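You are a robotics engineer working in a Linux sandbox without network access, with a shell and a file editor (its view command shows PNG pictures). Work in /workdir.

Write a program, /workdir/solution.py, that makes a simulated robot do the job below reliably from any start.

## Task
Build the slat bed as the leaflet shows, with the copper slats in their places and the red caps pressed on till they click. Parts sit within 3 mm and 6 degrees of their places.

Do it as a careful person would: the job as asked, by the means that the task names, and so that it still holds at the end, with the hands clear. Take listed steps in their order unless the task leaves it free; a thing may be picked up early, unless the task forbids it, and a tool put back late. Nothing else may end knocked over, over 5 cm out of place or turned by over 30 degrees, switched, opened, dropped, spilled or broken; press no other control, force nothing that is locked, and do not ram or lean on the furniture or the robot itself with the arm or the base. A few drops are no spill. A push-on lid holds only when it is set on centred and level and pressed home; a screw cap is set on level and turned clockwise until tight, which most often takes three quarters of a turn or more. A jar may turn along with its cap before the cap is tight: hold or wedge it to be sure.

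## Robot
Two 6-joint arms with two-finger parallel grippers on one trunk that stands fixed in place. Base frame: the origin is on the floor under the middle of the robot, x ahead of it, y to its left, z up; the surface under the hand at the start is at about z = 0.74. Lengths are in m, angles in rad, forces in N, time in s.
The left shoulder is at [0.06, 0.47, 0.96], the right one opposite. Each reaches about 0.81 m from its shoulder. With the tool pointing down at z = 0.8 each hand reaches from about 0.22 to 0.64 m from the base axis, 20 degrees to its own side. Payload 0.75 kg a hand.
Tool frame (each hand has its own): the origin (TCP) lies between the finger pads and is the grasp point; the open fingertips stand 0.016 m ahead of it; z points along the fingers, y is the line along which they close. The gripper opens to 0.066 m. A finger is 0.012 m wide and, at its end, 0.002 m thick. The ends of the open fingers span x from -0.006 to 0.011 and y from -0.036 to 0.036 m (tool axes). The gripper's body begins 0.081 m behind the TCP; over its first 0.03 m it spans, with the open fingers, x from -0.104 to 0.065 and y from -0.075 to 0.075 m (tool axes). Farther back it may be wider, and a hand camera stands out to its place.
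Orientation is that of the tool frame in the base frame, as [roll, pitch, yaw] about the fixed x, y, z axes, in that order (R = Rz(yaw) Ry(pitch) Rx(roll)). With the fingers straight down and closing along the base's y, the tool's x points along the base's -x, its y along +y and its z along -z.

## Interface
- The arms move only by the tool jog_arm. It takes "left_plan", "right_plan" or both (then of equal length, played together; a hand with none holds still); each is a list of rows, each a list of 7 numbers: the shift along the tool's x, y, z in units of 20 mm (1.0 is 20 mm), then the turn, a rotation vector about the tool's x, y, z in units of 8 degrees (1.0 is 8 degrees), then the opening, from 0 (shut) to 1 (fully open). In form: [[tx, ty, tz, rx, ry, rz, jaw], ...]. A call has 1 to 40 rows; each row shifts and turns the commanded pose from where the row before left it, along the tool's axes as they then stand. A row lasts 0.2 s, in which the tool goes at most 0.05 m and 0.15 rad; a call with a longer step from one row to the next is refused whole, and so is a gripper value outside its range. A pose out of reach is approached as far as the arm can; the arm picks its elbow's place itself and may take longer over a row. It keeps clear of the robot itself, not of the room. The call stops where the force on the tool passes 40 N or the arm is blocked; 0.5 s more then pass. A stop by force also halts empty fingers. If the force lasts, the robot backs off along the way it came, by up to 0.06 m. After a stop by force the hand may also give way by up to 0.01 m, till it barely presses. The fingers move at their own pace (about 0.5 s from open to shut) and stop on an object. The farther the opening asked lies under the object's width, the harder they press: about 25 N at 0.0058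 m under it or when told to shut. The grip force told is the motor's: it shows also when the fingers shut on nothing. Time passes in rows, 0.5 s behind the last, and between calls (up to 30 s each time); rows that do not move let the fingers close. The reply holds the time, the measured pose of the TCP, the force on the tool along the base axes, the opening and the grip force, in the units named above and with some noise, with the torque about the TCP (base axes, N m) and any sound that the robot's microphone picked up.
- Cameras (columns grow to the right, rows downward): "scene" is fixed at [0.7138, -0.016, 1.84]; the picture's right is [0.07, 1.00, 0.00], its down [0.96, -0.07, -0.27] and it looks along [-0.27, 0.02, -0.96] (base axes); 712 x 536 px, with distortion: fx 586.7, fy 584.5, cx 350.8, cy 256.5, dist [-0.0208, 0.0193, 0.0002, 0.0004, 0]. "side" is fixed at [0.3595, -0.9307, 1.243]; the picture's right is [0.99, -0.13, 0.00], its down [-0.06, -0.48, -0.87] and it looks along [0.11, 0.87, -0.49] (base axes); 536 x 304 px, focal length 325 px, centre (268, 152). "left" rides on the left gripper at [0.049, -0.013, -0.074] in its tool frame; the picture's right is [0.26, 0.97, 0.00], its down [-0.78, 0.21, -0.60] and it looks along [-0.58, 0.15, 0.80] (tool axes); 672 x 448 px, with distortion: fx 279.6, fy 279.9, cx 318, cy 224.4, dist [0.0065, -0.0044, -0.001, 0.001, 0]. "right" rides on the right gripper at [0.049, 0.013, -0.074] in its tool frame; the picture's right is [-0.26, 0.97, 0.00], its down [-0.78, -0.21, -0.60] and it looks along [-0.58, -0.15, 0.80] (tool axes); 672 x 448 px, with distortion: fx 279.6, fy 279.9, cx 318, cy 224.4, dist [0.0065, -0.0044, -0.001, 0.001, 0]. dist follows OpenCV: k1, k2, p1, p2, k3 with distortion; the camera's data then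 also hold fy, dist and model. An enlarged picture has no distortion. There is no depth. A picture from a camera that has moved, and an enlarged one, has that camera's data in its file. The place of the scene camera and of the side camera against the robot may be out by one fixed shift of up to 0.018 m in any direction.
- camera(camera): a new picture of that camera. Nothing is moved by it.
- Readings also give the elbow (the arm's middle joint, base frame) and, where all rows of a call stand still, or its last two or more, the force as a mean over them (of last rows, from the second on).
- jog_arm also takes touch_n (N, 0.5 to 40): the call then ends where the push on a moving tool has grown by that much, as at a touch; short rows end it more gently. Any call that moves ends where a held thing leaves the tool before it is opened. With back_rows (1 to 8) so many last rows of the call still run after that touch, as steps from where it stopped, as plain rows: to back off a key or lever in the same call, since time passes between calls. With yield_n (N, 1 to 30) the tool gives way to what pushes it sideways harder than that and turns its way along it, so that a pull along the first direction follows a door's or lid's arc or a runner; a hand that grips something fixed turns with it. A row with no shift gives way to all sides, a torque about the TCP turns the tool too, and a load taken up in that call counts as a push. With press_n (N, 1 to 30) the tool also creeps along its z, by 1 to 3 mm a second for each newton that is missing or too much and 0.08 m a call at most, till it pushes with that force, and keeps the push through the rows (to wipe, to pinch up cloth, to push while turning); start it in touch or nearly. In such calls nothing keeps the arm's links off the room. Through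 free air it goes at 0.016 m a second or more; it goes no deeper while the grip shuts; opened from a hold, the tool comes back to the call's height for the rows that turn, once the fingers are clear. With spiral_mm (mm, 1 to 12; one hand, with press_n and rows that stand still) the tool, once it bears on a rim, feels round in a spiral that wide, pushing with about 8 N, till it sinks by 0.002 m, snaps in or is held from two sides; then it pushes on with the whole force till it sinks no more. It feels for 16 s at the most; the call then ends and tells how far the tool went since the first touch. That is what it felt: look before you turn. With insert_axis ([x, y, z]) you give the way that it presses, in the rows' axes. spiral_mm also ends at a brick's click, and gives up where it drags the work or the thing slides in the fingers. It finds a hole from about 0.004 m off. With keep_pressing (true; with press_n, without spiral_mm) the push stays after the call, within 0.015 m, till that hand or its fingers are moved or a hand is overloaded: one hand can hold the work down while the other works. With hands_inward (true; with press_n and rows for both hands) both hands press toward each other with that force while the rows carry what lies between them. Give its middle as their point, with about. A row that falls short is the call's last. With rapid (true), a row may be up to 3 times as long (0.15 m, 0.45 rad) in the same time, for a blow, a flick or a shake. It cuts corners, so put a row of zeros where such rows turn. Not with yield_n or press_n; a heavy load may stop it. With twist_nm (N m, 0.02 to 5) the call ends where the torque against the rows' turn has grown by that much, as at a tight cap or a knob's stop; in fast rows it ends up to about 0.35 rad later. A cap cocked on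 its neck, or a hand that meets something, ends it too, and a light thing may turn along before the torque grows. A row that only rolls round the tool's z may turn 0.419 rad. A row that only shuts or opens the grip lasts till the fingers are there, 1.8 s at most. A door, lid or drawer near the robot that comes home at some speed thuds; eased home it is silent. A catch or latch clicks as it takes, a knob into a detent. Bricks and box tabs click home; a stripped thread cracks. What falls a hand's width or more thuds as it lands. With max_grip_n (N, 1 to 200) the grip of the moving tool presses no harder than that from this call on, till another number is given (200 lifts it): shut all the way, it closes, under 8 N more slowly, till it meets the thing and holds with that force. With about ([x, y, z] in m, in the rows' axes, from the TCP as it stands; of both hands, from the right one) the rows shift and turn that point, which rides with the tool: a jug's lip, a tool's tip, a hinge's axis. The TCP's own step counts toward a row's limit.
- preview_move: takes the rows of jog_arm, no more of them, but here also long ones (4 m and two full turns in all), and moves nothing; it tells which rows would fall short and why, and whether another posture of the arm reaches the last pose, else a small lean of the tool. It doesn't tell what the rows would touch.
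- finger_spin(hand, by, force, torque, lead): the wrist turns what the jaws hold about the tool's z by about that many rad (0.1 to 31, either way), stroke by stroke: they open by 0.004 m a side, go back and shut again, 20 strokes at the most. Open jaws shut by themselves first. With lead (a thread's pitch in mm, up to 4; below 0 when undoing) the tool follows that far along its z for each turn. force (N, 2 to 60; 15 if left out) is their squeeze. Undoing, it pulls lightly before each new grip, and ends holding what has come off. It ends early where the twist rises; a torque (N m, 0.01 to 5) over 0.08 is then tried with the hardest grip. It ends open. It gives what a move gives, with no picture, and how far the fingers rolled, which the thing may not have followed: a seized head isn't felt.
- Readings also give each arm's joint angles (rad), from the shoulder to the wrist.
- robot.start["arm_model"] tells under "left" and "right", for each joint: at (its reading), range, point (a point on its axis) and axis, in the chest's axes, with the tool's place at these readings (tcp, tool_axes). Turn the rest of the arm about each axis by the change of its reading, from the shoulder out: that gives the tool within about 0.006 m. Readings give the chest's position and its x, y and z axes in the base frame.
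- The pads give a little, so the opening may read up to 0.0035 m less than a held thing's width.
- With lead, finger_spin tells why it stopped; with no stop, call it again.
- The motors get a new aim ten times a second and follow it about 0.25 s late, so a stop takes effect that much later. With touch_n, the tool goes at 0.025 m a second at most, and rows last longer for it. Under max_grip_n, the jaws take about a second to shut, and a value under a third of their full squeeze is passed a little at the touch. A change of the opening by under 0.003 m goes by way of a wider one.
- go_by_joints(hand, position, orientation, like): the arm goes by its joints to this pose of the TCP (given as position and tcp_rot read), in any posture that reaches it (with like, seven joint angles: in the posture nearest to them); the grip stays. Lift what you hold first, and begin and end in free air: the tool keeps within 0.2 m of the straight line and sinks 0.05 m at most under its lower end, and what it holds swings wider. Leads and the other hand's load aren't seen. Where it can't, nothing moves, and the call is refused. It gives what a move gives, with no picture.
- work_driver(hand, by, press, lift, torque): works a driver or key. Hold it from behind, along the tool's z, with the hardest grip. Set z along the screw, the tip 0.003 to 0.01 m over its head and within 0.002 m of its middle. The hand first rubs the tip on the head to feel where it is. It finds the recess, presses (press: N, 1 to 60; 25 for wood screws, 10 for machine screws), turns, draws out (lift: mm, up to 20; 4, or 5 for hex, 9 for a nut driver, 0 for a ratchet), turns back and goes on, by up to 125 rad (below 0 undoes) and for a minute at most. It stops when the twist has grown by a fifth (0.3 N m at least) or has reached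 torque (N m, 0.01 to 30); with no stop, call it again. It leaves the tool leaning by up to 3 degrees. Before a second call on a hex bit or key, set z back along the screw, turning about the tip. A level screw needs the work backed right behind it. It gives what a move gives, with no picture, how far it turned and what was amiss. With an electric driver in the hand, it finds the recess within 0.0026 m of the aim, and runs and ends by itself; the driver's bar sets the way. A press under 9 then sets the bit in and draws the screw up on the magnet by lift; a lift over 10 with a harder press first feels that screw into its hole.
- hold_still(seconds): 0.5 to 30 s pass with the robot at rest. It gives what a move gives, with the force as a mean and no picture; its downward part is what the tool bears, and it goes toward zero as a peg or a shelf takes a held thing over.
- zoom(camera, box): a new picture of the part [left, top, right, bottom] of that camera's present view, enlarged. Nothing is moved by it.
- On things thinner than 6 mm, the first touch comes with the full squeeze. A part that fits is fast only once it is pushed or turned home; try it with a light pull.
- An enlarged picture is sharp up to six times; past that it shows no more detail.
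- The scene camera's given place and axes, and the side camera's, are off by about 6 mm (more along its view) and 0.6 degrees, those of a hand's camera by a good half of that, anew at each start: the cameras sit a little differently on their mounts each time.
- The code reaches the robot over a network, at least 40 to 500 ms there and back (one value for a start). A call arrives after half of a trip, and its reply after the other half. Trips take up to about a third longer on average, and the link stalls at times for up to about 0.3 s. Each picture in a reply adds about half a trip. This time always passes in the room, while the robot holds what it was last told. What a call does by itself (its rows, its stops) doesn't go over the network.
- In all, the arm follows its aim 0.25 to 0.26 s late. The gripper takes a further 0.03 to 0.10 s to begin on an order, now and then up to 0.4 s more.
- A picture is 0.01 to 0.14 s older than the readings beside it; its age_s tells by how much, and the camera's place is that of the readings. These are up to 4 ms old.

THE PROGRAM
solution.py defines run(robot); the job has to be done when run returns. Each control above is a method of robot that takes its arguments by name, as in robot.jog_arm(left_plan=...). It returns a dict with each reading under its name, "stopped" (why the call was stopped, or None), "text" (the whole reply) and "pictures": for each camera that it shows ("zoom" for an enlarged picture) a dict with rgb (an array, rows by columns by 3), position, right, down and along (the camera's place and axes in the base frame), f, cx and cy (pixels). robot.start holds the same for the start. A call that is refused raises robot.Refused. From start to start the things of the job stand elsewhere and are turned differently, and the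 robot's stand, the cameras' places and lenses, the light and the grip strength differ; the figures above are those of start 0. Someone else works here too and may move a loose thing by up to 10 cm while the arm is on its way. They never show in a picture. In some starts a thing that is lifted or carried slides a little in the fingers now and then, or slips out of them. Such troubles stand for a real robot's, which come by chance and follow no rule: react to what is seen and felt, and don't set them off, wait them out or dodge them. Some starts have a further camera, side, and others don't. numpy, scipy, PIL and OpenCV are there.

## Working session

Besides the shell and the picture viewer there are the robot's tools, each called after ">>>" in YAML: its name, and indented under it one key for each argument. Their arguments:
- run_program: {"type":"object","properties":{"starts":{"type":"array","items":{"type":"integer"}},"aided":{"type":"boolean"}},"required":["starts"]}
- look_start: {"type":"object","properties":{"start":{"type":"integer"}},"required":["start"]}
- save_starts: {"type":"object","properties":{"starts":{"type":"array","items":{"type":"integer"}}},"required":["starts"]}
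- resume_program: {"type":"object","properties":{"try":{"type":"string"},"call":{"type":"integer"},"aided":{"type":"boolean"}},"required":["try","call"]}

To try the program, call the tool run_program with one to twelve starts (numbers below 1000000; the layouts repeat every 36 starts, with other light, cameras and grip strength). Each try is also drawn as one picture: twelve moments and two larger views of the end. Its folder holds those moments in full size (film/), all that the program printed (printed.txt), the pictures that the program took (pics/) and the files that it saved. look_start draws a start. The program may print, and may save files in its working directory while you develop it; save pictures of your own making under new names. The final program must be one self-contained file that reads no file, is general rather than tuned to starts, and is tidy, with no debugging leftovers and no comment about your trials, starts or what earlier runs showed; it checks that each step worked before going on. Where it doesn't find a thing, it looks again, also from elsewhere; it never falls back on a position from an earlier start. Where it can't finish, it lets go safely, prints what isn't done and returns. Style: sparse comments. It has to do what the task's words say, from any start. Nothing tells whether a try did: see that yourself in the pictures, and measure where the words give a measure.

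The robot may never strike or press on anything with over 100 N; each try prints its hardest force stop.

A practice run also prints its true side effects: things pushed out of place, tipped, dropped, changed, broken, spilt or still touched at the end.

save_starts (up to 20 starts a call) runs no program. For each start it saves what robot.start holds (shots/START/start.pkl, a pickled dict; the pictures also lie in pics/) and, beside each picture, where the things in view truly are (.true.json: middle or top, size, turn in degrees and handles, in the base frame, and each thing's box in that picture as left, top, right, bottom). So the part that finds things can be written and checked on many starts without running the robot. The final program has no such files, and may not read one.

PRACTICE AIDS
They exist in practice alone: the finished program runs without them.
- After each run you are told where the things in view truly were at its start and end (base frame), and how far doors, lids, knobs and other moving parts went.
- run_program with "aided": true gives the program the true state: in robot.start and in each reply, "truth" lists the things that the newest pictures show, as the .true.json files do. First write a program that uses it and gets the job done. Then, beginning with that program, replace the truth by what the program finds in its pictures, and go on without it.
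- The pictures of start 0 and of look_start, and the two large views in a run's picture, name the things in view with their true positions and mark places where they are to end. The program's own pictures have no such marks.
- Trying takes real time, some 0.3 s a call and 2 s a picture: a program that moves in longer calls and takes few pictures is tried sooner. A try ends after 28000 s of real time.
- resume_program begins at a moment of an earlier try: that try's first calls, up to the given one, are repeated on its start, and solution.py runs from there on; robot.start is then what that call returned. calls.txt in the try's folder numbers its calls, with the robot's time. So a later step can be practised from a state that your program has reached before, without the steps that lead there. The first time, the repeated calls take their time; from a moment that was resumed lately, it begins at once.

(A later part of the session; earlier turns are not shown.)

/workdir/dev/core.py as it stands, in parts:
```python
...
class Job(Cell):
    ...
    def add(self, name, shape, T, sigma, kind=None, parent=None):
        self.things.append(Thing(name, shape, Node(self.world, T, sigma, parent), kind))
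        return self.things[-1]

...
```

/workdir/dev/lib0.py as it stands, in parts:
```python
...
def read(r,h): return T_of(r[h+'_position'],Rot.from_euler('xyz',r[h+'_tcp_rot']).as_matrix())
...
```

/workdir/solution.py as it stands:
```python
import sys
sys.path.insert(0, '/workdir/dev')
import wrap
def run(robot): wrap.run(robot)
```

```bash
cd /workdir; cat > dev/unused.py <<'E'
import ast,re,sys
s=open('dev/core.py').read(); t=ast.parse(s)
names=set()
for n in ast.walk(t):
    if isinstance(n,(ast.FunctionDef,ast.ClassDef)): names.add(n.name)
    if isinstance(n,ast.Name) and isinstance(n.ctx,ast.Store): names.add(n.id)
    if isinstance(n,ast.Attribute) and isinstance(n.ctx,ast.Store): names.add(n.attr)
    if isinstance(n,ast.alias): names.add((n.asname or n.name).split('.')[0])
    if isinstance(n,ast.arg): names.add(n.arg)
for n in sorted(names):
    if len(re.findall(r'\b'+n+r'\b',s))<2: print('once',n)
for f in ast.walk(t):
    if isinstance(f,ast.FunctionDef):
        st={n.id for n in ast.walk(f) if isinstance(n,ast.Name) and isinstance(n.ctx,ast.Store)}|{a.arg for a in f.args.args}
        ld={n.id for n in ast.walk(f) if isinstance(n,ast.Name) and isinstance(n.ctx,ast.Load)}
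        u=st-ld-{'_','self'}
        if u: print(f.name,u)
E
python dev/unused.py; cp dev/core.py solution.py; sed -n 1,34p solution.py; sed -n 2138,2280p solution.py
```

```text
"""Builds the slat bed of the leaflet with both arms.

Things are located by fitting their edges to the camera pictures. One Kalman filter holds their
places together with the errors of the cameras and arms, so each picture also calibrates the robot.
"""
import contextlib
import copy
import functools
import itertools
import re
from collections import Counter, namedtuple

import cv2
import numpy as np
from scipy.spatial import ConvexHull
from scipy.spatial.transform import Rotation

cv2.setNumThreads(1)

MM = 1e-3
TABLE = 0.74
CRUISE = TABLE + 0.108          # nothing that travels hangs lower than this
COPPER_SLOTS = (3, 5, 6, 8)
PITCH = 26
FULL_OPENING = 0.066


class Trouble(Exception):
    """A step did not work out."""


FAULTS = (Trouble, ValueError)  # the latter: a fit or a search that came to nothing


    # ------------------------------------------------------------ the whole

    def hunt(self, part):
        """Makes sure of a part that may have fallen: where it was last, then back along the way it came."""
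        guesses = [(part.node.local, part.node.parent)] + part.homes
        if part.kind is CAP:
            part.node.reset(min(self.places(part, self.shoot()), key=nearness(part.T), default=part.T), ROUGH)
        last, (home, holder) = part.T, (part.homes or guesses)[0]
        way = ((holder.T @ home if holder else home) - last)[:3, 3] * (1, 1, 0)
        for share in np.linspace(0, 1, 1 + round(np.linalg.norm(way) / 0.05))[:5]:
            spot = pose(share * way) @ last
            part.node.reset(spot, ROUGH)
            focus = self.around(part, 0.06 if part.kind is CAP else 0.08)
            views = [self.shoot(focus=focus)]
            for arm in sorted(self.arms, key=lambda a: np.linalg.norm(a.shoulder - spot[:3, 3])):
                self.watch(arm, part, np.eye(3)[2], (40, 55, 70))
            views += [self.shoot(arm, focus) for arm in self.arms]
            views = [view for view in views if (abs(view.pixel(spot[:3, 3]) / view.size - 0.5) < 0.45).all()]
            if views and self.identify(part, views, spot, guesses):
                return True
            self.park()
        part.node.reset(last, ROUGH)
        return False

    def identify(self, part, views, last, guesses):
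        """Fits the guesses, and what a search adds to them, to all views, and keeps the best."""
        guesses = [(T, SETTLE if holder else TUMBLED, holder) for T, holder in guesses]
        part.node.reset(flat(0, 0, 0), ROUGH)
        near = [t for t in self.things if distance_to(*t.body, last[None, :3, 3], 0.1) < 0.1]
        for view in views if near else []:
            self.match(view, sorted(near, key=lambda t: t.kind is not None)[:6])
        if part.kind is CAP:
            spot = min((T for view in views for T in self.places(part, view)), key=nearness(last), default=last)
            guesses = [guess for guess in guesses if guess[2]]
            guesses += [(T, spread((4, 4, 1), 0.1), None) for T in (spot, spot @ ON_HEAD)]
            guesses += [(spot @ flat(0, 0, 0, yaw) @ ON_SIDE, spread((1, 4, 4), (8, 0.1, 0)), None)
                        for yaw in np.radians(range(0, 360, 24))]
        else:
            for view in views:
                view.explain(self.bodies() + (view.arms or self.arm_bodies()))
            guesses += [(T, TUMBLED, None) for T in tumbles(part.shape, last, views)]
        before, results = self.world.save(), []
        for T, sigma, holder in guesses:
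            self.world.restore(before)
            part.node.reset(T, sigma, holder)
            for view in views:
                self.match(view, [part], least=0.3)
            fits = [self.fit_to(view, [part]) for view in views]
            rating = np.average([self.rating(fit) for fit in fits], weights=[fit.count[part] + 1 for fit in fits])
            rating += 0.03 * bool(holder) + 0.03 * (part.T[2, 2] > 0.99)
            if not holder and overlap(part.body, self.bodies(part)) > 0.1:
                rating = 0
            results.append((rating, T, holder, self.world.save()))
        rating, part.node.nominal, part.node.parent, best = max(results, key=lambda r: r[0])
        self.world.restore(best)
        if part.kind is not CAP and part.node.parent is None:
            self.align(part, views)
            if part.T[2, 3] < self.grounded(part.T)[2, 3] and part.T[2, 2] > 0.998:
                part.node.reset(self.grounded(part.T), ROUGH / 2)
        return rating > part.shape.usual - 0.12

    def recover(self, afresh=False):
        """Frees the hands after a step went wrong, and makes sure of the frame and the part in question.

        afresh: a part that came from the table or a tray's floor is put back, to be gripped anew."""
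        for arm in self.arms:
            arm.busy = False
            if arm.lost:
                arm.held.node.reset(self.grounded(arm.held.T), ROUGH)
                arm.held = None
        for arm in self.arms:
            if not arm.held and arm.asked < FULL_OPENING:
                self.move(arm, [], min(FULL_OPENING, max(arm.asked, arm.opening + 0.007)))
        self.park()
        for part in [arm.held for arm in self.arms if arm.held and afresh]:
            T, holder = part.homes[0]
            if holder is None and T[2, 2] > 0.99 and self.put(part, T):
                self.park()
        part = None if any(arm.held for arm in self.arms) else self.part
        holders = [node for _, node in part.homes] + [part.node.parent] if part else []
        for thing in [self.frame] + [t for t in (self.tray, self.rack) if t.node in holders]:
            view = self.shoot(focus=self.around(thing))
            if not self.match(view, [thing] + self.contents(thing), [(thing.node, ROUGH)]):
                self.find(thing)
        if part and not self.hunt(part):
            self.find(part)
        self.close_bounds()

    def attempt(self, action, *args):
        troubles, self.tried = [], Counter()
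        while len(troubles) < 7:
            try:
                if troubles:
                    self.recover(afresh=len(troubles) % 2 == 0)
                return action(*args)
            except FAULTS as trouble:
                troubles.append(trouble)
        raise troubles[-1]

    def order_caps(self):
        """The pins nearest to the caps come last: till then they can serve to pass a cap on."""
        supply = np.mean([cap.T[:3, 3] for cap in self.parts("cap")], axis=0)
        home = min((arm.shoulder for arm in self.arms), key=lambda at: np.linalg.norm(at - supply))
        self.todo[-4:] = sorted(self.todo[-4:], key=lambda s: -np.linalg.norm((self.frame.T @ s.seat)[:3, 3] - home))

    def build(self):
        self.survey()
        for arm in self.arms:
            self.attempt(self.calibrate, arm)
        self.attempt(self.find_caps)
        self.attempt(self.place_frame)
        self.order_caps()
        while self.todo:
            self.attempt(self.fit, self.todo[0])
            self.todo.pop(0)
        self.attempt(self.park)

    def let_go(self):
        """Puts what is still held back where it came from, and takes the hands away."""
        for arm in self.arms:
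            arm.busy = False
            with contextlib.suppress(*FAULTS):
                if arm.held:
                    part, (T, holder) = arm.held, arm.held.homes[0]
                    if not self.put(part, holder.T @ T if holder else T):
                        self.put(part, self.grounded(part.T))
        for arm in self.arms:
            with contextlib.suppress(*FAULTS):
                if arm.held:
                    self.release(arm)
        with contextlib.suppress(*FAULTS):
            self.park()


def run(robot):
    job = Job(robot)
    try:
        job.build()
    except (*FAULTS, robot.Refused) as trouble:
        job.let_go()
        print(f"Stopped: {trouble}. Not in place: {', '.join(step.name for step in job.todo) or 'nothing'}.")
    else:
        print("The slat bed is built.")
```

>>> run_program:
  starts: [2000,2001,2002,2003,2004,2005,2006,2007,2008,2009,2010,2011]

```text
start 2000: the program ran to its end; ended at 1447 s after 633 calls; force stops 0; side effects: none; picture: runs/044_start2000/film.png
truly, at the start (base frame, m): slat frame middle [0.514, 0.034, 0.773], turned -89.0 degrees; slag pan middle [0.537, -0.357, 0.755], turned 0.0 degrees; slat comb middle [0.485, -0.167, 0.768], turned 0.0 degrees; slat comb middle [0.485, -0.197, 0.768], turned 0.0 degrees; steel slat middle [0.539, 0.373, 0.769], turned -8.0 degrees; steel slat middle [0.535, 0.348, 0.769], turned -8.0 degrees; copper slat middle [0.554, 0.476, 0.769], turned -8.0 degrees; steel slat middle [0.531, 0.322, 0.769], turned -8.0 degrees; copper slat middle [0.55, 0.451, 0.769], turned -8.0 degrees; copper slat middle [0.546, 0.425, 0.769], turned -8.0 degrees; steel slat middle [0.528, 0.296, 0.769], turned -8.0 degrees; copper slat middle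 [0.543, 0.399, 0.769], turned -8.0 degrees; steel slat middle [0.524, 0.271, 0.769], turned -8.0 degrees; steel slat middle [0.52, 0.245, 0.769], turned -8.0 degrees; fence middle [0.485, -0.24, 0.763], turned 0.0 degrees; fence middle [0.485, -0.285, 0.763], turned 0.0 degrees
truly, at the end (base frame, m): slat frame middle [0.366, 0.053, 0.773], turned -89.0 degrees; slag pan middle [0.366, 0.054, 0.757], turned 91.0 degrees; slat comb middle [0.419, 0.054, 0.768], turned 91.0 degrees; slat comb middle [0.311, 0.052, 0.768], turned 92.0 degrees; steel slat middle [0.368, -0.064, 0.79], turned -179.0 degrees; steel slat middle [0.367, -0.038, 0.79], turned 1.0 degrees; copper slat middle [0.367, -0.012, 0.79], turned 1.0 degrees; steel slat middle [0.366, 0.014, 0.79], turned 1.0 degrees; copper slat middle [0.366, 0.04, 0.79], turned 1.0 degrees; copper slat middle [0.364, 0.066, 0.79], turned 1.0 degrees; steel slat middle [0.365, 0.092, 0.79], turned 1.0 degrees; copper slat middle [0.363, 0.118, 0.79], turned 1.0 degrees; steel slat middle [0.364, 0.144, 0.79], turned 1.0 degrees; steel slat middle [0.363, 0.17, 0.79], turned 1.0 degrees; fence middle [0.442, 0.055, 0.808], turned -89.0 degrees; fence middle [0.29, 0.051, 0.808], turned 92.0 degrees
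The slat bed is built.

start 2001: the program ran to its end; ended at 1509 s after 673 calls; force stops 0; side effects: none; picture: runs/044_start2001/film.png
truly, at the start (base frame, m): slat frame middle [0.481, 0.002, 0.773], turned -28.0 degrees; slag pan middle [0.537, -0.407, 0.755], turned 0.0 degrees; slat comb middle [0.485, -0.217, 0.768], turned 0.0 degrees; slat comb middle [0.485, -0.247, 0.768], turned 0.0 degrees; steel slat middle [0.476, 0.333, 0.769], turned 4.0 degrees; steel slat middle [0.477, 0.307, 0.769], turned 4.0 degrees; copper slat middle [0.469, 0.437, 0.769], turned 4.0 degrees; steel slat middle [0.479, 0.281, 0.769], turned 4.0 degrees; copper slat middle [0.471, 0.411, 0.769], turned 4.0 degrees; copper slat middle [0.472, 0.385, 0.769], turned 4.0 degrees; steel slat middle [0.48, 0.255, 0.769], turned 4.0 degrees; copper slat middle [0.474, 0.359, 0.769], turned 4.0 degrees; steel slat middle [0.482, 0.229, 0.769], turned 4.0 degrees; steel slat middle [0.484, 0.203, 0.769], turned 4.0 degrees; fence middle [0.485, -0.29, 0.763], turned 0.0 degrees; fence middle [0.485, -0.335, 0.763], turned 0.0 degrees
truly, at the end (base frame, m): slat frame middle [0.408, 0.055, 0.773], turned -26.0 degrees; slag pan middle [0.409, 0.056, 0.757], turned 154.0 degrees; slat comb middle [0.432, 0.103, 0.768], turned 154.0 degrees; slat comb middle [0.384, 0.007, 0.768], turned -26.0 degrees; steel slat middle [0.513, 0.003, 0.79], turned 64.0 degrees; steel slat middle [0.49, 0.015, 0.79], turned 64.0 degrees; copper slat middle [0.467, 0.027, 0.79], turned 64.0 degrees; steel slat middle [0.443, 0.037, 0.79], turned 64.0 degrees; copper slat middle [0.42, 0.049, 0.79], turned -116.0 degrees; copper slat middle [0.396, 0.06, 0.79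], turned -116.0 degrees; steel slat middle [0.373, 0.071, 0.79], turned 64.0 degrees; copper slat middle [0.35, 0.083, 0.79], turned -116.0 degrees; steel slat middle [0.326, 0.094, 0.79], turned 64.0 degrees; steel slat middle [0.304, 0.107, 0.79], turned 64.0 degrees; fence middle [0.442, 0.123, 0.808], turned -26.0 degrees; fence middle [0.375, -0.013, 0.808], turned -26.0 degrees
The slat bed is built.

start 2002: the program ran to its end; ended at 1247 s after 611 calls; force stops 0; side effects: none; picture: runs/044_start2002/film.png
truly, at the start (base frame, m): slat frame middle [0.541, -0.09, 0.773], turned 167.0 degrees; slag pan middle [0.601, -0.461, 0.755], turned 1.0 degrees; slat comb middle [0.546, -0.272, 0.768], turned 1.0 degrees; slat comb middle [0.546, -0.302, 0.768], turned 1.0 degrees; steel slat middle [0.515, 0.28, 0.769], turned -14.0 degrees; steel slat middle [0.508, 0.255, 0.769], turned -14.0 degrees; copper slat middle [0.54, 0.381, 0.769], turned -14.0 degrees; steel slat middle [0.502, 0.229, 0.769], turned -14.0 degrees; copper slat middle [0.534, 0.355, 0.769], turned -14.0 degrees; copper slat middle [0.527, 0.33, 0.769], turned -14.0 degrees; steel slat middle [0.496, 0.204, 0.769], turned -14.0 degrees; copper slat middle [0.521, 0.305, 0.769], turned -14.0 degrees; steel slat middle [0.489, 0.179, 0.769], turned -14.0 degrees; steel slat middle [0.483, 0.154, 0.769], turned -14.0 degrees; fence middle [0.547, -0.345, 0.763], turned 1.0 degrees; fence middle [0.548, -0.39, 0.763], turned 1.0 degrees
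truly, at the end (base frame, m): slat frame middle [0.441, -0.103, 0.773], turned 167.0 degrees; slag pan middle [0.441, -0.103, 0.757], turned -13.0 degrees; slat comb middle [0.452, -0.051, 0.768], turned -13.0 degrees; slat comb middle [0.428, -0.155, 0.768], turned -13.0 degrees; steel slat middle [0.554, -0.129, 0.79], turned 77.0 degrees; steel slat middle [0.529, -0.123, 0.79], turned 77.0 degrees; copper slat middle [0.503, -0.118, 0.79], turned 77.0 degrees; steel slat middle [0.479, -0.112, 0.79], turned -103.0 degrees; copper slat middle [0.453, -0.106, 0.79], turned 77.0 degrees; copper slat middle [0.427, -0.1, 0.79], turned 77.0 degrees; steel slat middle [0.402, -0.094, 0.79], turned -103.0 degrees; copper slat middle [0.377, -0.088, 0.79], turned 77.0 degrees; steel slat middle [0.352, -0.082, 0.79], turned -103.0 degrees; steel slat middle [0.326, -0.077, 0.79], turned 77.0 degrees; fence middle [0.458, -0.029, 0.808], turned -13.0 degrees; fence middle [0.424, -0.176, 0.808], turned -13.0 degrees
The slat bed is built.

start 2003: the program ran to its end; ended at 1286 s after 604 calls; force stops 0; side effects: none; picture: runs/044_start2003/film.png
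truly, at the start (base frame, m): slat frame middle [0.421, -0.092, 0.773], turned 172.0 degrees; slag pan middle [0.514, -0.504, 0.755], turned 0.0 degrees; slat comb middle [0.463, -0.314, 0.768], turned 0.0 degrees; slat comb middle [0.463, -0.344, 0.768], turned 0.0 degrees; steel slat middle [0.437, 0.231, 0.769], turned 19.0 degrees; steel slat middle [0.446, 0.206, 0.769], turned 19.0 degrees; copper slat middle [0.404, 0.329, 0.769], turned 19.0 degrees; steel slat middle [0.454, 0.182, 0.769], turned 19.0 degrees; copper slat middle [0.412, 0.305, 0.769], turned 19.0 degrees; copper slat middle [0.421, 0.28, 0.769], turned 19.0 degrees; steel slat middle [0.463, 0.157, 0.769], turned 19.0 degrees; copper slat middle [0.429, 0.256, 0.769], turned 19.0 degrees; steel slat middle [0.471, 0.132, 0.769], turned 19.0 degrees; steel slat middle [0.479, 0.108, 0.769], turned 19.0 degrees; fence middle [0.463, -0.387, 0.763], turned 0.0 degrees; fence middle [0.462, -0.432, 0.763], turned 0.0 degrees
truly, at the end (base frame, m): slat frame middle [0.421, -0.092, 0.773], turned 172.0 degrees; slag pan middle [0.421, -0.092, 0.757], turned -7.0 degrees; slat comb middle [0.428, -0.039, 0.768], turned -8.0 degrees; slat comb middle [0.414, -0.145, 0.768], turned -8.0 degrees; steel slat middle [0.537, -0.108, 0.79], turned 83.0 degrees; steel slat middle [0.512, -0.105, 0.79], turned 83.0 degrees; copper slat middle [0.486, -0.1, 0.79], turned 83.0 degrees; steel slat middle [0.46, -0.097, 0.79], turned -98.0 degrees; copper slat middle [0.434, -0.093, 0.79], turned 82.0 degrees; copper slat middle [0.408, -0.089, 0.79], turned 82.0 degrees; steel slat middle [0.382, -0.087, 0.79], turned 83.0 degrees; copper slat middle [0.357, -0.083, 0.79], turned 83.0 degrees;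 steel slat middle [0.331, -0.079, 0.79], turned 83.0 degrees; steel slat middle [0.305, -0.076, 0.79], turned 82.0 degrees; fence middle [0.431, -0.016, 0.808], turned -8.0 degrees; fence middle [0.411, -0.167, 0.808], turned -8.0 degrees
The slat bed is built.

start 2004: the program ran to its end; ended at 1478 s after 634 calls; force stops 0; side effects: none; picture: runs/044_start2004/film.png
truly, at the start (base frame, m): slat frame middle [0.503, -0.023, 0.773], turned 21.0 degrees; slag pan middle [0.603, -0.403, 0.755], turned 2.0 degrees; slat comb middle [0.544, -0.215, 0.768], turned 2.0 degrees; slat comb middle [0.545, -0.245, 0.768], turned 2.0 degrees; steel slat middle [0.594, 0.326, 0.769], turned 14.0 degrees; steel slat middle [0.6, 0.301, 0.769], turned 14.0 degrees; copper slat middle [0.568, 0.426, 0.769], turned 14.0 degrees; steel slat middle [0.607, 0.275, 0.769], turned 14.0 degrees; copper slat middle [0.575, 0.401, 0.769], turned 14.0 degrees; copper slat middle [0.581, 0.376, 0.769], turned 14.0 degrees; steel slat middle [0.613, 0.25, 0.769], turned 14.0 degrees; copper slat middle [0.587, 0.351, 0.769], turned 14.0 degrees; steel slat middle [0.62, 0.225, 0.769], turned 14.0 degrees; steel slat middle [0.626, 0.2, 0.769], turned 14.0 degrees; fence middle [0.547, -0.288, 0.763], turned 2.0 degrees; fence middle [0.548, -0.333, 0.763], turned 2.0 degrees
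truly, at the end (base frame, m): slat frame middle [0.422, -0.023, 0.773], turned 21.0 degrees; slag pan middle [0.422, -0.023, 0.757], turned 21.0 degrees; slat comb middle [0.402, 0.028, 0.768], turned 21.0 degrees; slat comb middle [0.442, -0.073, 0.768], turned 21.0 degrees; steel slat middle [0.531, 0.02, 0.79], turned -69.0 degrees; steel slat middle [0.507, 0.01, 0.79], turned -68.0 degrees; copper slat middle [0.483, 0.001, 0.79], turned -69.0 degrees; steel slat middle [0.458, -0.008, 0.79], turned -69.0 degrees; copper slat middle [0.434, -0.017, 0.79], turned -69.0 degrees; copper slat middle [0.41, -0.027, 0.79], turned -69.0 degrees; steel slat middle [0.386, -0.037, 0.79], turned -69.0 degrees; copper slat middle [0.362, -0.046, 0.79], turned -69.0 degrees; steel slat middle [0.337, -0.056, 0.79], turned -69.0 degrees; steel slat middle [0.313, -0.065, 0.79], turned -69.0 degrees; fence middle [0.394, 0.049, 0.808], turned 21.0 degrees; fence middle [0.45, -0.093, 0.808], turned 21.0 degrees
The slat bed is built.

start 2005: the program ran to its end; ended at 1638 s after 634 calls; force stops 0; side effects: none; picture: runs/044_start2005/film.png
truly, at the start (base frame, m): slat frame middle [0.484, -0.092, 0.773], turned 179.0 degrees; slag pan middle [0.487, -0.557, 0.755], turned 0.0 degrees; slat comb middle [0.435, -0.367, 0.768], turned 0.0 degrees; slat comb middle [0.435, -0.397, 0.768], turned 0.0 degrees; steel slat middle [0.46, 0.178, 0.769], turned -2.0 degrees; steel slat middle [0.459, 0.152, 0.769], turned -2.0 degrees; copper slat middle [0.463, 0.282, 0.769], turned -2.0 degrees; steel slat middle [0.458, 0.126, 0.769], turned -2.0 degrees; copper slat middle [0.462, 0.256, 0.769], turned -2.0 degrees; copper slat middle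 [0.461, 0.23, 0.769], turned -2.0 degrees; steel slat middle [0.457, 0.1, 0.769], turned -2.0 degrees; copper slat middle [0.46, 0.204, 0.769], turned -2.0 degrees; steel slat middle [0.456, 0.074, 0.769], turned -2.0 degrees; steel slat middle [0.455, 0.048, 0.769], turned -2.0 degrees; fence middle [0.435, -0.44, 0.763], turned 0.0 degrees; fence middle [0.435, -0.485, 0.763], turned 0.0 degrees
truly, at the end (base frame, m): slat frame middle [0.375, -0.084, 0.773], turned 179.0 degrees; slag pan middle [0.375, -0.082, 0.757], turned -1.0 degrees; slat comb middle [0.376, -0.03, 0.768], turned -1.0 degrees; slat comb middle [0.375, -0.138, 0.768], turned -1.0 degrees; steel slat middle [0.492, -0.084, 0.79], turned -91.0 degrees; steel slat middle [0.466, -0.084, 0.79], turned -91.0 degrees; copper slat middle [0.44, -0.084, 0.79], turned 89.0 degrees; steel slat middle [0.414, -0.083, 0.79], turned -91.0 degrees; copper slat middle [0.388, -0.083, 0.79], turned 89.0 degrees; copper slat middle [0.362, -0.083, 0.79], turned 89.0 degrees; steel slat middle [0.336, -0.083, 0.79], turned -91.0 degrees; copper slat middle [0.31, -0.083, 0.79], turned -91.0 degrees; steel slat middle [0.284, -0.082, 0.79], turned -91.0 degrees; steel slat middle [0.258, -0.083, 0.79], turned -91.0 degrees; fence middle [0.375, -0.008, 0.808], turned -1.0 degrees; fence middle [0.374, -0.159, 0.808], turned -1.0 degrees
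The slat bed is built.

start 2006: the program ran to its end; ended at 1382 s after 609 calls; force stops 0; side effects: none; picture: runs/044_start2006/film.png
truly, at the start (base frame, m): slat frame middle [0.451, -0.003, 0.773], turned 179.0 degrees; slag pan middle [0.521, -0.453, 0.755], turned -1.0 degrees; slat comb middle [0.473, -0.262, 0.768], turned -1.0 degrees; slat comb middle [0.472, -0.292, 0.768], turned -1.0 degrees; steel slat middle [0.457, 0.286, 0.769], turned 13.0 degrees; steel slat middle [0.463, 0.26, 0.769], turned 13.0 degrees; copper slat middle [0.433, 0.387, 0.769], turned 13.0 degrees; steel slat middle [0.469, 0.235, 0.769], turned 13.0 degrees; copper slat middle [0.439, 0.362, 0.769], turned 13.0 degrees; copper slat middle [0.445, 0.336, 0.769], turned 13.0 degrees; steel slat middle [0.475, 0.21, 0.769], turned 13.0 degrees; copper slat middle [0.451, 0.311, 0.769], turned 13.0 degrees; steel slat middle [0.48, 0.184, 0.769], turned 13.0 degrees; steel slat middle [0.486, 0.159, 0.769], turned 13.0 degrees; fence middle [0.472, -0.335, 0.763], turned -1.0 degrees; fence middle [0.471, -0.38, 0.763], turned -1.0 degrees
truly, at the end (base frame, m): slat frame middle [0.414, 0.009, 0.773], turned -180.0 degrees; slag pan middle [0.414, 0.008, 0.757], turned 0.0 degrees; slat comb middle [0.414, 0.062, 0.768], turned -180.0 degrees; slat comb middle [0.415, -0.045, 0.768], turned 0.0 degrees; steel slat middle [0.531, 0.009, 0.79], turned 90.0 degrees; steel slat middle [0.505, 0.008, 0.79], turned 90.0 degrees; copper slat middle [0.479, 0.009, 0.79], turned 90.0 degrees; steel slat middle [0.453, 0.009, 0.79], turned 90.0 degrees; copper slat middle [0.427, 0.008, 0.79], turned -90.0 degrees; copper slat middle [0.401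, 0.009, 0.79], turned -90.0 degrees; steel slat middle [0.375, 0.009, 0.79], turned -90.0 degrees; copper slat middle [0.349, 0.008, 0.79], turned -90.0 degrees; steel slat middle [0.323, 0.008, 0.79], turned -90.0 degrees; steel slat middle [0.297, 0.008, 0.79], turned -90.0 degrees; fence middle [0.415, 0.084, 0.808], turned 0.0 degrees; fence middle [0.414, -0.067, 0.808], turned 0.0 degrees
The slat bed is built.

start 2007: the program ran to its end; ended at 1422 s after 639 calls; force stops 0; side effects: none; picture: runs/044_start2007/film.png
truly, at the start (base frame, m): slat frame middle [0.538, -0.05, 0.773], turned -88.0 degrees; slag pan middle [0.565, -0.448, 0.755], turned 0.0 degrees; slat comb middle [0.511, -0.259, 0.768], turned 0.0 degrees; slat comb middle [0.511, -0.289, 0.768], turned 0.0 degrees; steel slat middle [0.488, 0.288, 0.769], turned 3.0 degrees; steel slat middle [0.489, 0.262, 0.769], turned 3.0 degrees; copper slat middle [0.483, 0.392, 0.769], turned 3.0 degrees; steel slat middle [0.49, 0.236, 0.769], turned 3.0 degrees; copper slat middle [0.484, 0.366, 0.769], turned 3.0 degrees; copper slat middle [0.486, 0.34, 0.769], turned 3.0 degrees; steel slat middle [0.492, 0.21, 0.769], turned 3.0 degrees; copper slat middle [0.487, 0.314, 0.769], turned 3.0 degrees; steel slat middle [0.493, 0.184, 0.769], turned 3.0 degrees; steel slat middle [0.494, 0.158, 0.769], turned 3.0 degrees; fence middle [0.512, -0.332, 0.763], turned 0.0 degrees; fence middle [0.512, -0.377, 0.763], turned 0.0 degrees
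truly, at the end (base frame, m): slat frame middle [0.378, -0.041, 0.773], turned -88.0 degrees; slag pan middle [0.379, -0.042, 0.757], turned 92.0 degrees; slat comb middle [0.432, -0.04, 0.768], turned 92.0 degrees; slat comb middle [0.325, -0.043, 0.768], turned 92.0 degrees; steel slat middle [0.382, -0.159, 0.79], turned -178.0 degrees; steel slat middle [0.381, -0.132, 0.79], turned 2.0 degrees; copper slat middle [0.382, -0.106, 0.79], turned 2.0 degrees; steel slat middle [0.379, -0.081, 0.79], turned 2.0 degrees; copper slat middle [0.378, -0.055, 0.79], turned -178.0 degrees; copper slat middle [0.377, -0.029, 0.79], turned 2.0 degrees; steel slat middle [0.377, -0.003, 0.79], turned 2.0 degrees; copper slat middle [0.376, 0.023, 0.79], turned 2.0 degrees; steel slat middle [0.375, 0.05, 0.79], turned 2.0 degrees; steel slat middle [0.375, 0.076, 0.79], turned 2.0 degrees; fence middle [0.454, -0.039, 0.808], turned 92.0 degrees; fence middle [0.303, -0.043, 0.808], turned 92.0 degrees
The slat bed is built.

start 2008: the program ran to its end; ended at 1392 s after 652 calls; force stops 0; side effects: none; picture: runs/044_start2008/film.png
truly, at the start (base frame, m): slat frame middle [0.462, -0.153, 0.773], turned -89.0 degrees; slag pan middle [0.554, -0.544, 0.755], turned 12.0 degrees; slat comb middle [0.463, -0.369, 0.768], turned 12.0 degrees; slat comb middle [0.47, -0.398, 0.768], turned 12.0 degrees; steel slat middle [0.422, 0.18, 0.769], turned 2.0 degrees; steel slat middle [0.423, 0.154, 0.769], turned 2.0 degrees; copper slat middle [0.418, 0.284, 0.769], turned 2.0 degrees; steel slat middle [0.424, 0.128, 0.769], turned 2.0 degrees; copper slat middle [0.419, 0.258, 0.769], turned 2.0 degrees; copper slat middle [0.42, 0.232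, 0.769], turned 2.0 degrees; steel slat middle [0.425, 0.102, 0.769], turned 2.0 degrees; copper slat middle [0.421, 0.206, 0.769], turned 2.0 degrees; steel slat middle [0.426, 0.076, 0.769], turned 2.0 degrees; steel slat middle [0.427, 0.05, 0.769], turned 2.0 degrees; fence middle [0.478, -0.441, 0.763], turned 12.0 degrees; fence middle [0.488, -0.485, 0.763], turned 12.0 degrees
truly, at the end (base frame, m): slat frame middle [0.462, -0.153, 0.773], turned -89.0 degrees; slag pan middle [0.462, -0.152, 0.757], turned 91.0 degrees; slat comb middle [0.408, -0.153, 0.768], turned 91.0 degrees; slat comb middle [0.516, -0.152, 0.768], turned 91.0 degrees; steel slat middle [0.459, -0.036, 0.79], turned 1.0 degrees; steel slat middle [0.46, -0.061, 0.79], turned 1.0 degrees; copper slat middle [0.461, -0.087, 0.79], turned 1.0 degrees; steel slat middle [0.462, -0.114, 0.79], turned -179.0 degrees; copper slat middle [0.462, -0.139, 0.79], turned 1.0 degrees; copper slat middle [0.462, -0.165, 0.79], turned 1.0 degrees; steel slat middle [0.462, -0.191, 0.79], turned -179.0 degrees; copper slat middle [0.463, -0.218, 0.79], turned -179.0 degrees; steel slat middle [0.464, -0.243, 0.79], turned 0.0 degrees; steel slat middle [0.463, -0.27, 0.79], turned -179.0 degrees; fence middle [0.386, -0.154, 0.808], turned 91.0 degrees; fence middle [0.538, -0.151, 0.808], turned 91.0 degrees
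The slat bed is built.

start 2009: the program ran to its end; ended at 1283 s after 594 calls; force stops 0; side effects: none; picture: runs/044_start2009/film.png
truly, at the start (base frame, m): slat frame middle [0.551, -0.018, 0.773], turned -1.0 degrees; slag pan middle [0.536, -0.527, 0.75], turned 178.0 degrees; slat comb middle [0.558, -0.199, 0.768], turned -3.0 degrees; slat comb middle [0.556, -0.229, 0.768], turned -3.0 degrees; steel slat middle [0.542, 0.337, 0.769], turned 7.0 degrees; steel slat middle [0.546, 0.311, 0.769], turned 7.0 degrees; copper slat middle [0.529, 0.44, 0.769], turned 7.0 degrees; steel slat middle [0.549, 0.285, 0.769], turned 7.0 degrees; copper slat middle [0.532, 0.414, 0.769], turned 7.0 degrees; copper slat middle [0.536, 0.388, 0.769], turned 7.0 degrees; steel slat middle [0.552, 0.259, 0.769], turned 7.0 degrees; copper slat middle [0.539, 0.363, 0.769], turned 7.0 degrees; steel slat middle [0.556, 0.234, 0.769], turned 7.0 degrees; steel slat middle [0.559, 0.208, 0.769], turned 7.0 degrees; fence middle [0.553, -0.272, 0.763], turned -3.0 degrees; fence middle [0.55, -0.317, 0.763], turned -3.0 degrees
truly, at the end (base frame, m): slat frame middle [0.412, 0.012, 0.771], turned -1.0 degrees; slag pan middle [0.412, 0.013, 0.755], turned 179.0 degrees; slat comb middle [0.413, 0.066, 0.767], turned -1.0 degrees; slat comb middle [0.412, -0.041, 0.767], turned -1.0 degrees; steel slat middle [0.529, 0.012, 0.79], turned -90.0 degrees; steel slat middle [0.503, 0.012, 0.79], turned 90.0 degrees; copper slat middle [0.477, 0.012, 0.789], turned 89.0 degrees; steel slat middle [0.451, 0.012, 0.789], turned -91.0 degrees; copper slat middle [0.425, 0.013, 0.788], turned -91.0 degrees; copper slat middle [0.399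, 0.013, 0.788], turned -91.0 degrees; steel slat middle [0.373, 0.013, 0.788], turned -91.0 degrees; copper slat middle [0.347, 0.013, 0.787], turned -91.0 degrees; steel slat middle [0.321, 0.014, 0.787], turned -91.0 degrees; steel slat middle [0.295, 0.014, 0.787], turned -91.0 degrees; fence middle [0.412, 0.088, 0.806], turned -1.0 degrees; fence middle [0.41, -0.063, 0.806], turned -1.0 degrees
The slat bed is built.

start 2010: the program ran to its end; ended at 1554 s after 686 calls; force stops 0; side effects: none; picture: runs/044_start2010/film.png
truly, at the start (base frame, m): slat frame middle [0.501, -0.104, 0.773], turned -89.0 degrees; slag pan middle [0.537, -0.507, 0.755], turned 0.0 degrees; slat comb middle [0.485, -0.317, 0.768], turned 0.0 degrees; slat comb middle [0.485, -0.347, 0.768], turned 0.0 degrees; steel slat middle [0.556, 0.239, 0.769], turned 8.0 degrees; steel slat middle [0.559, 0.213, 0.769], turned 8.0 degrees; copper slat middle [0.541, 0.342, 0.769], turned 8.0 degrees; steel slat middle [0.563, 0.188, 0.769], turned 8.0 degrees; copper slat middle [0.545, 0.316, 0.769], turned 8.0 degrees; copper slat middle [0.548, 0.291, 0.769], turned 8.0 degrees; steel slat middle [0.567, 0.162, 0.769], turned 8.0 degrees; copper slat middle [0.552, 0.265, 0.769], turned 8.0 degrees; steel slat middle [0.57, 0.136, 0.769], turned 8.0 degrees; steel slat middle [0.574, 0.11, 0.769], turned 8.0 degrees; fence middle [0.485, -0.39, 0.763], turned 0.0 degrees; fence middle [0.485, -0.435, 0.763], turned 0.0 degrees
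truly, at the end (base frame, m): slat frame middle [0.42, -0.095, 0.773], turned -89.0 degrees; slag pan middle [0.419, -0.094, 0.757], turned 91.0 degrees; slat comb middle [0.475, -0.094, 0.768], turned 91.0 degrees; slat comb middle [0.367, -0.096, 0.768], turned 91.0 degrees; steel slat middle [0.422, -0.212, 0.79], turned 1.0 degrees; steel slat middle [0.422, -0.186, 0.79], turned 1.0 degrees; copper slat middle [0.422, -0.16, 0.79], turned -179.0 degrees; steel slat middle [0.421, -0.134, 0.79], turned -179.0 degrees; copper slat middle [0.42, -0.108, 0.79], turned -179.0 degrees; copper slat middle [0.419, -0.082, 0.79], turned -179.0 degrees; steel slat middle [0.418, -0.056, 0.79], turned 1.0 degrees; copper slat middle [0.419, -0.03, 0.79], turned 1.0 degrees; steel slat middle [0.418, -0.004, 0.79], turned 1.0 degrees; steel slat middle [0.417, 0.021, 0.79], turned 1.0 degrees; fence middle [0.497, -0.093, 0.808], turned 91.0 degrees; fence middle [0.345, -0.096, 0.808], turned 91.0 degrees
The slat bed is built.

start 2011: the program ran to its end; ended at 1426 s after 651 calls; force stops 0; side effects: none; picture: runs/044_start2011/film.png
truly, at the start (base frame, m): slat frame middle [0.522, -0.249, 0.773], turned -89.0 degrees; slag pan middle [0.386, -0.772, 0.75], turned 178.0 degrees; slat comb middle [0.485, -0.467, 0.768], turned 0.0 degrees; slat comb middle [0.485, -0.497, 0.768], turned 0.0 degrees; steel slat middle [0.48, 0.084, 0.769], turned -2.0 degrees; steel slat middle [0.479, 0.058, 0.769], turned -2.0 degrees; copper slat middle [0.485, 0.188, 0.769], turned -2.0 degrees; steel slat middle [0.478, 0.032, 0.769], turned -2.0 degrees; copper slat middle [0.484, 0.162, 0.769], turned -2.0 degrees; copper slat middle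 [0.482, 0.136, 0.769], turned -2.0 degrees; steel slat middle [0.477, 0.006, 0.769], turned -2.0 degrees; copper slat middle [0.481, 0.11, 0.769], turned -2.0 degrees; steel slat middle [0.476, -0.02, 0.769], turned -2.0 degrees; steel slat middle [0.475, -0.045, 0.769], turned -2.0 degrees; fence middle [0.485, -0.54, 0.763], turned 0.0 degrees; fence middle [0.485, -0.585, 0.763], turned 0.0 degrees
truly, at the end (base frame, m): slat frame middle [0.522, -0.249, 0.773], turned -89.0 degrees; slag pan middle [0.523, -0.249, 0.757], turned -89.0 degrees; slat comb middle [0.575, -0.248, 0.768], turned 91.0 degrees; slat comb middle [0.468, -0.251, 0.768], turned 91.0 degrees; steel slat middle [0.525, -0.366, 0.79], turned 1.0 degrees; steel slat middle [0.523, -0.34, 0.79], turned 2.0 degrees; copper slat middle [0.523, -0.314, 0.79], turned 1.0 degrees; steel slat middle [0.524, -0.288, 0.79], turned 1.0 degrees; copper slat middle [0.523, -0.262, 0.79], turned -179.0 degrees; copper slat middle [0.521, -0.236, 0.79], turned -179.0 degrees; steel slat middle [0.521, -0.21, 0.79], turned 1.0 degrees; copper slat middle [0.521, -0.184, 0.79], turned -179.0 degrees; steel slat middle [0.519, -0.158, 0.79], turned 2.0 degrees; steel slat middle [0.52, -0.132, 0.79], turned 1.0 degrees; fence middle [0.598, -0.248, 0.808], turned 91.0 degrees; fence middle [0.446, -0.251, 0.808], turned 91.0 degrees
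The slat bed is built.
```

```bash
cd /workdir; ls runs/044_start2000 runs/044_start2000/film; cat runs/044_start2000/printed.txt | head -20; head -c 1500 runs/044_start2000/calls.txt; for s in runs/044_*; do echo $s $(grep -c -i snap $s/calls.txt); done
```

```text
runs/044_start2000:
calls.txt
film
film.png
pics
printed.txt
solution.py

runs/044_start2000/film:
00_0s.png
01_37s.png
02_100s.png
03_168s.png
04_239s.png
05_380s.png
06_525s.png
07_761s.png
08_903s.png
09_1096s.png
10_1284s.png
11_1447s.png
The slat bed is built.
1 2.7 s go_by_joints
2 6.2 s go_by_joints
3 6.3 s camera
4 6.6 s camera
5 7.2 s zoom
6 8.9 s zoom
7 11.1 s zoom
8 11.8 s zoom
9 12.0 s camera
10 13.6 s zoom
11 14.3 s zoom
12 15.1 s zoom
13 24.1 s jog_arm
14 25.2 s jog_arm
15 25.3 s camera
16 29.2 s jog_arm
17 29.3 s camera
18 37.3 s jog_arm
19 37.5 s camera
20 45.8 s jog_arm
21 46.0 s camera
22 49.3 s jog_arm
23 49.4 s camera
24 55.5 s jog_arm
25 55.6 s camera
26 74.4 s jog_arm
27 75.6 s jog_arm
28 75.8 s camera
29 84.8 s jog_arm
30 87.0 s jog_arm
31 91.9 s jog_arm
32 92.0 s camera
33 100.1 s jog_arm
34 100.3 s camera
35 107.4 s jog_arm
36 107.5 s camera
37 114.0 s jog_arm
38 114.2 s camera
39 118.3 s jog_arm
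40 118.5 s camera
41 134.0 s jog_arm
42 134.1 s camera
43 134.3 s camera
44 134.6 s zoom
45 135.1 s zoom
46 135.5 s zoom
47 135.9 s zoom
48 145.5 s jog_arm
49 147.2 s jog_arm
50 147.3 s camera
51 156.2 s jog_arm
52 158.1 s jog_arm
53 158.2 s camera
54 162.3 s jog_arm
55 163.9 s jog_arm
56 168.2 s jog_arm
57 169.8 s jog_arm
58 171.9 s jog_arm
59 172.0 s zoom
60 174.4 s jog_arm
61 174.6 s zoom
62 176.9 s jog_arm
63 177.1 s zoom
64 179.4 s jog_arm
65 179.6 s zoom
66 181.9 s jog_arm
67 182.1 s zoom
68 184.5 s jog_arm
69 184.6 s zoom
70 186.9 s jog_arm
71 187.1 s zoom
72 189.0 s jog_arm
73 190.9 s jog_arm
74 192.6 s jog_arm
75 195.8 s jog_arm
76 199.1 s jog_arm
77 199.2 s zoom
78 199.6 s camera
79 199.9 s camera
80 206.4 s jog_arm
81 206.5 s camera
82 210.8 s jog_arm
83 212.4 s jog_arm
84 221.2 s jog_arm
85 223.2 s jog_arm
8runs/044_start2000 0
runs/044_start2001 0
runs/044_start2002 0
runs/044_start2003 0
runs/044_start2004 0
runs/044_start2005 0
runs/044_start2006 0
runs/044_start2007 0
runs/044_start2008 0
runs/044_start2009 0
runs/044_start2010 0
runs/044_start2011 0
```

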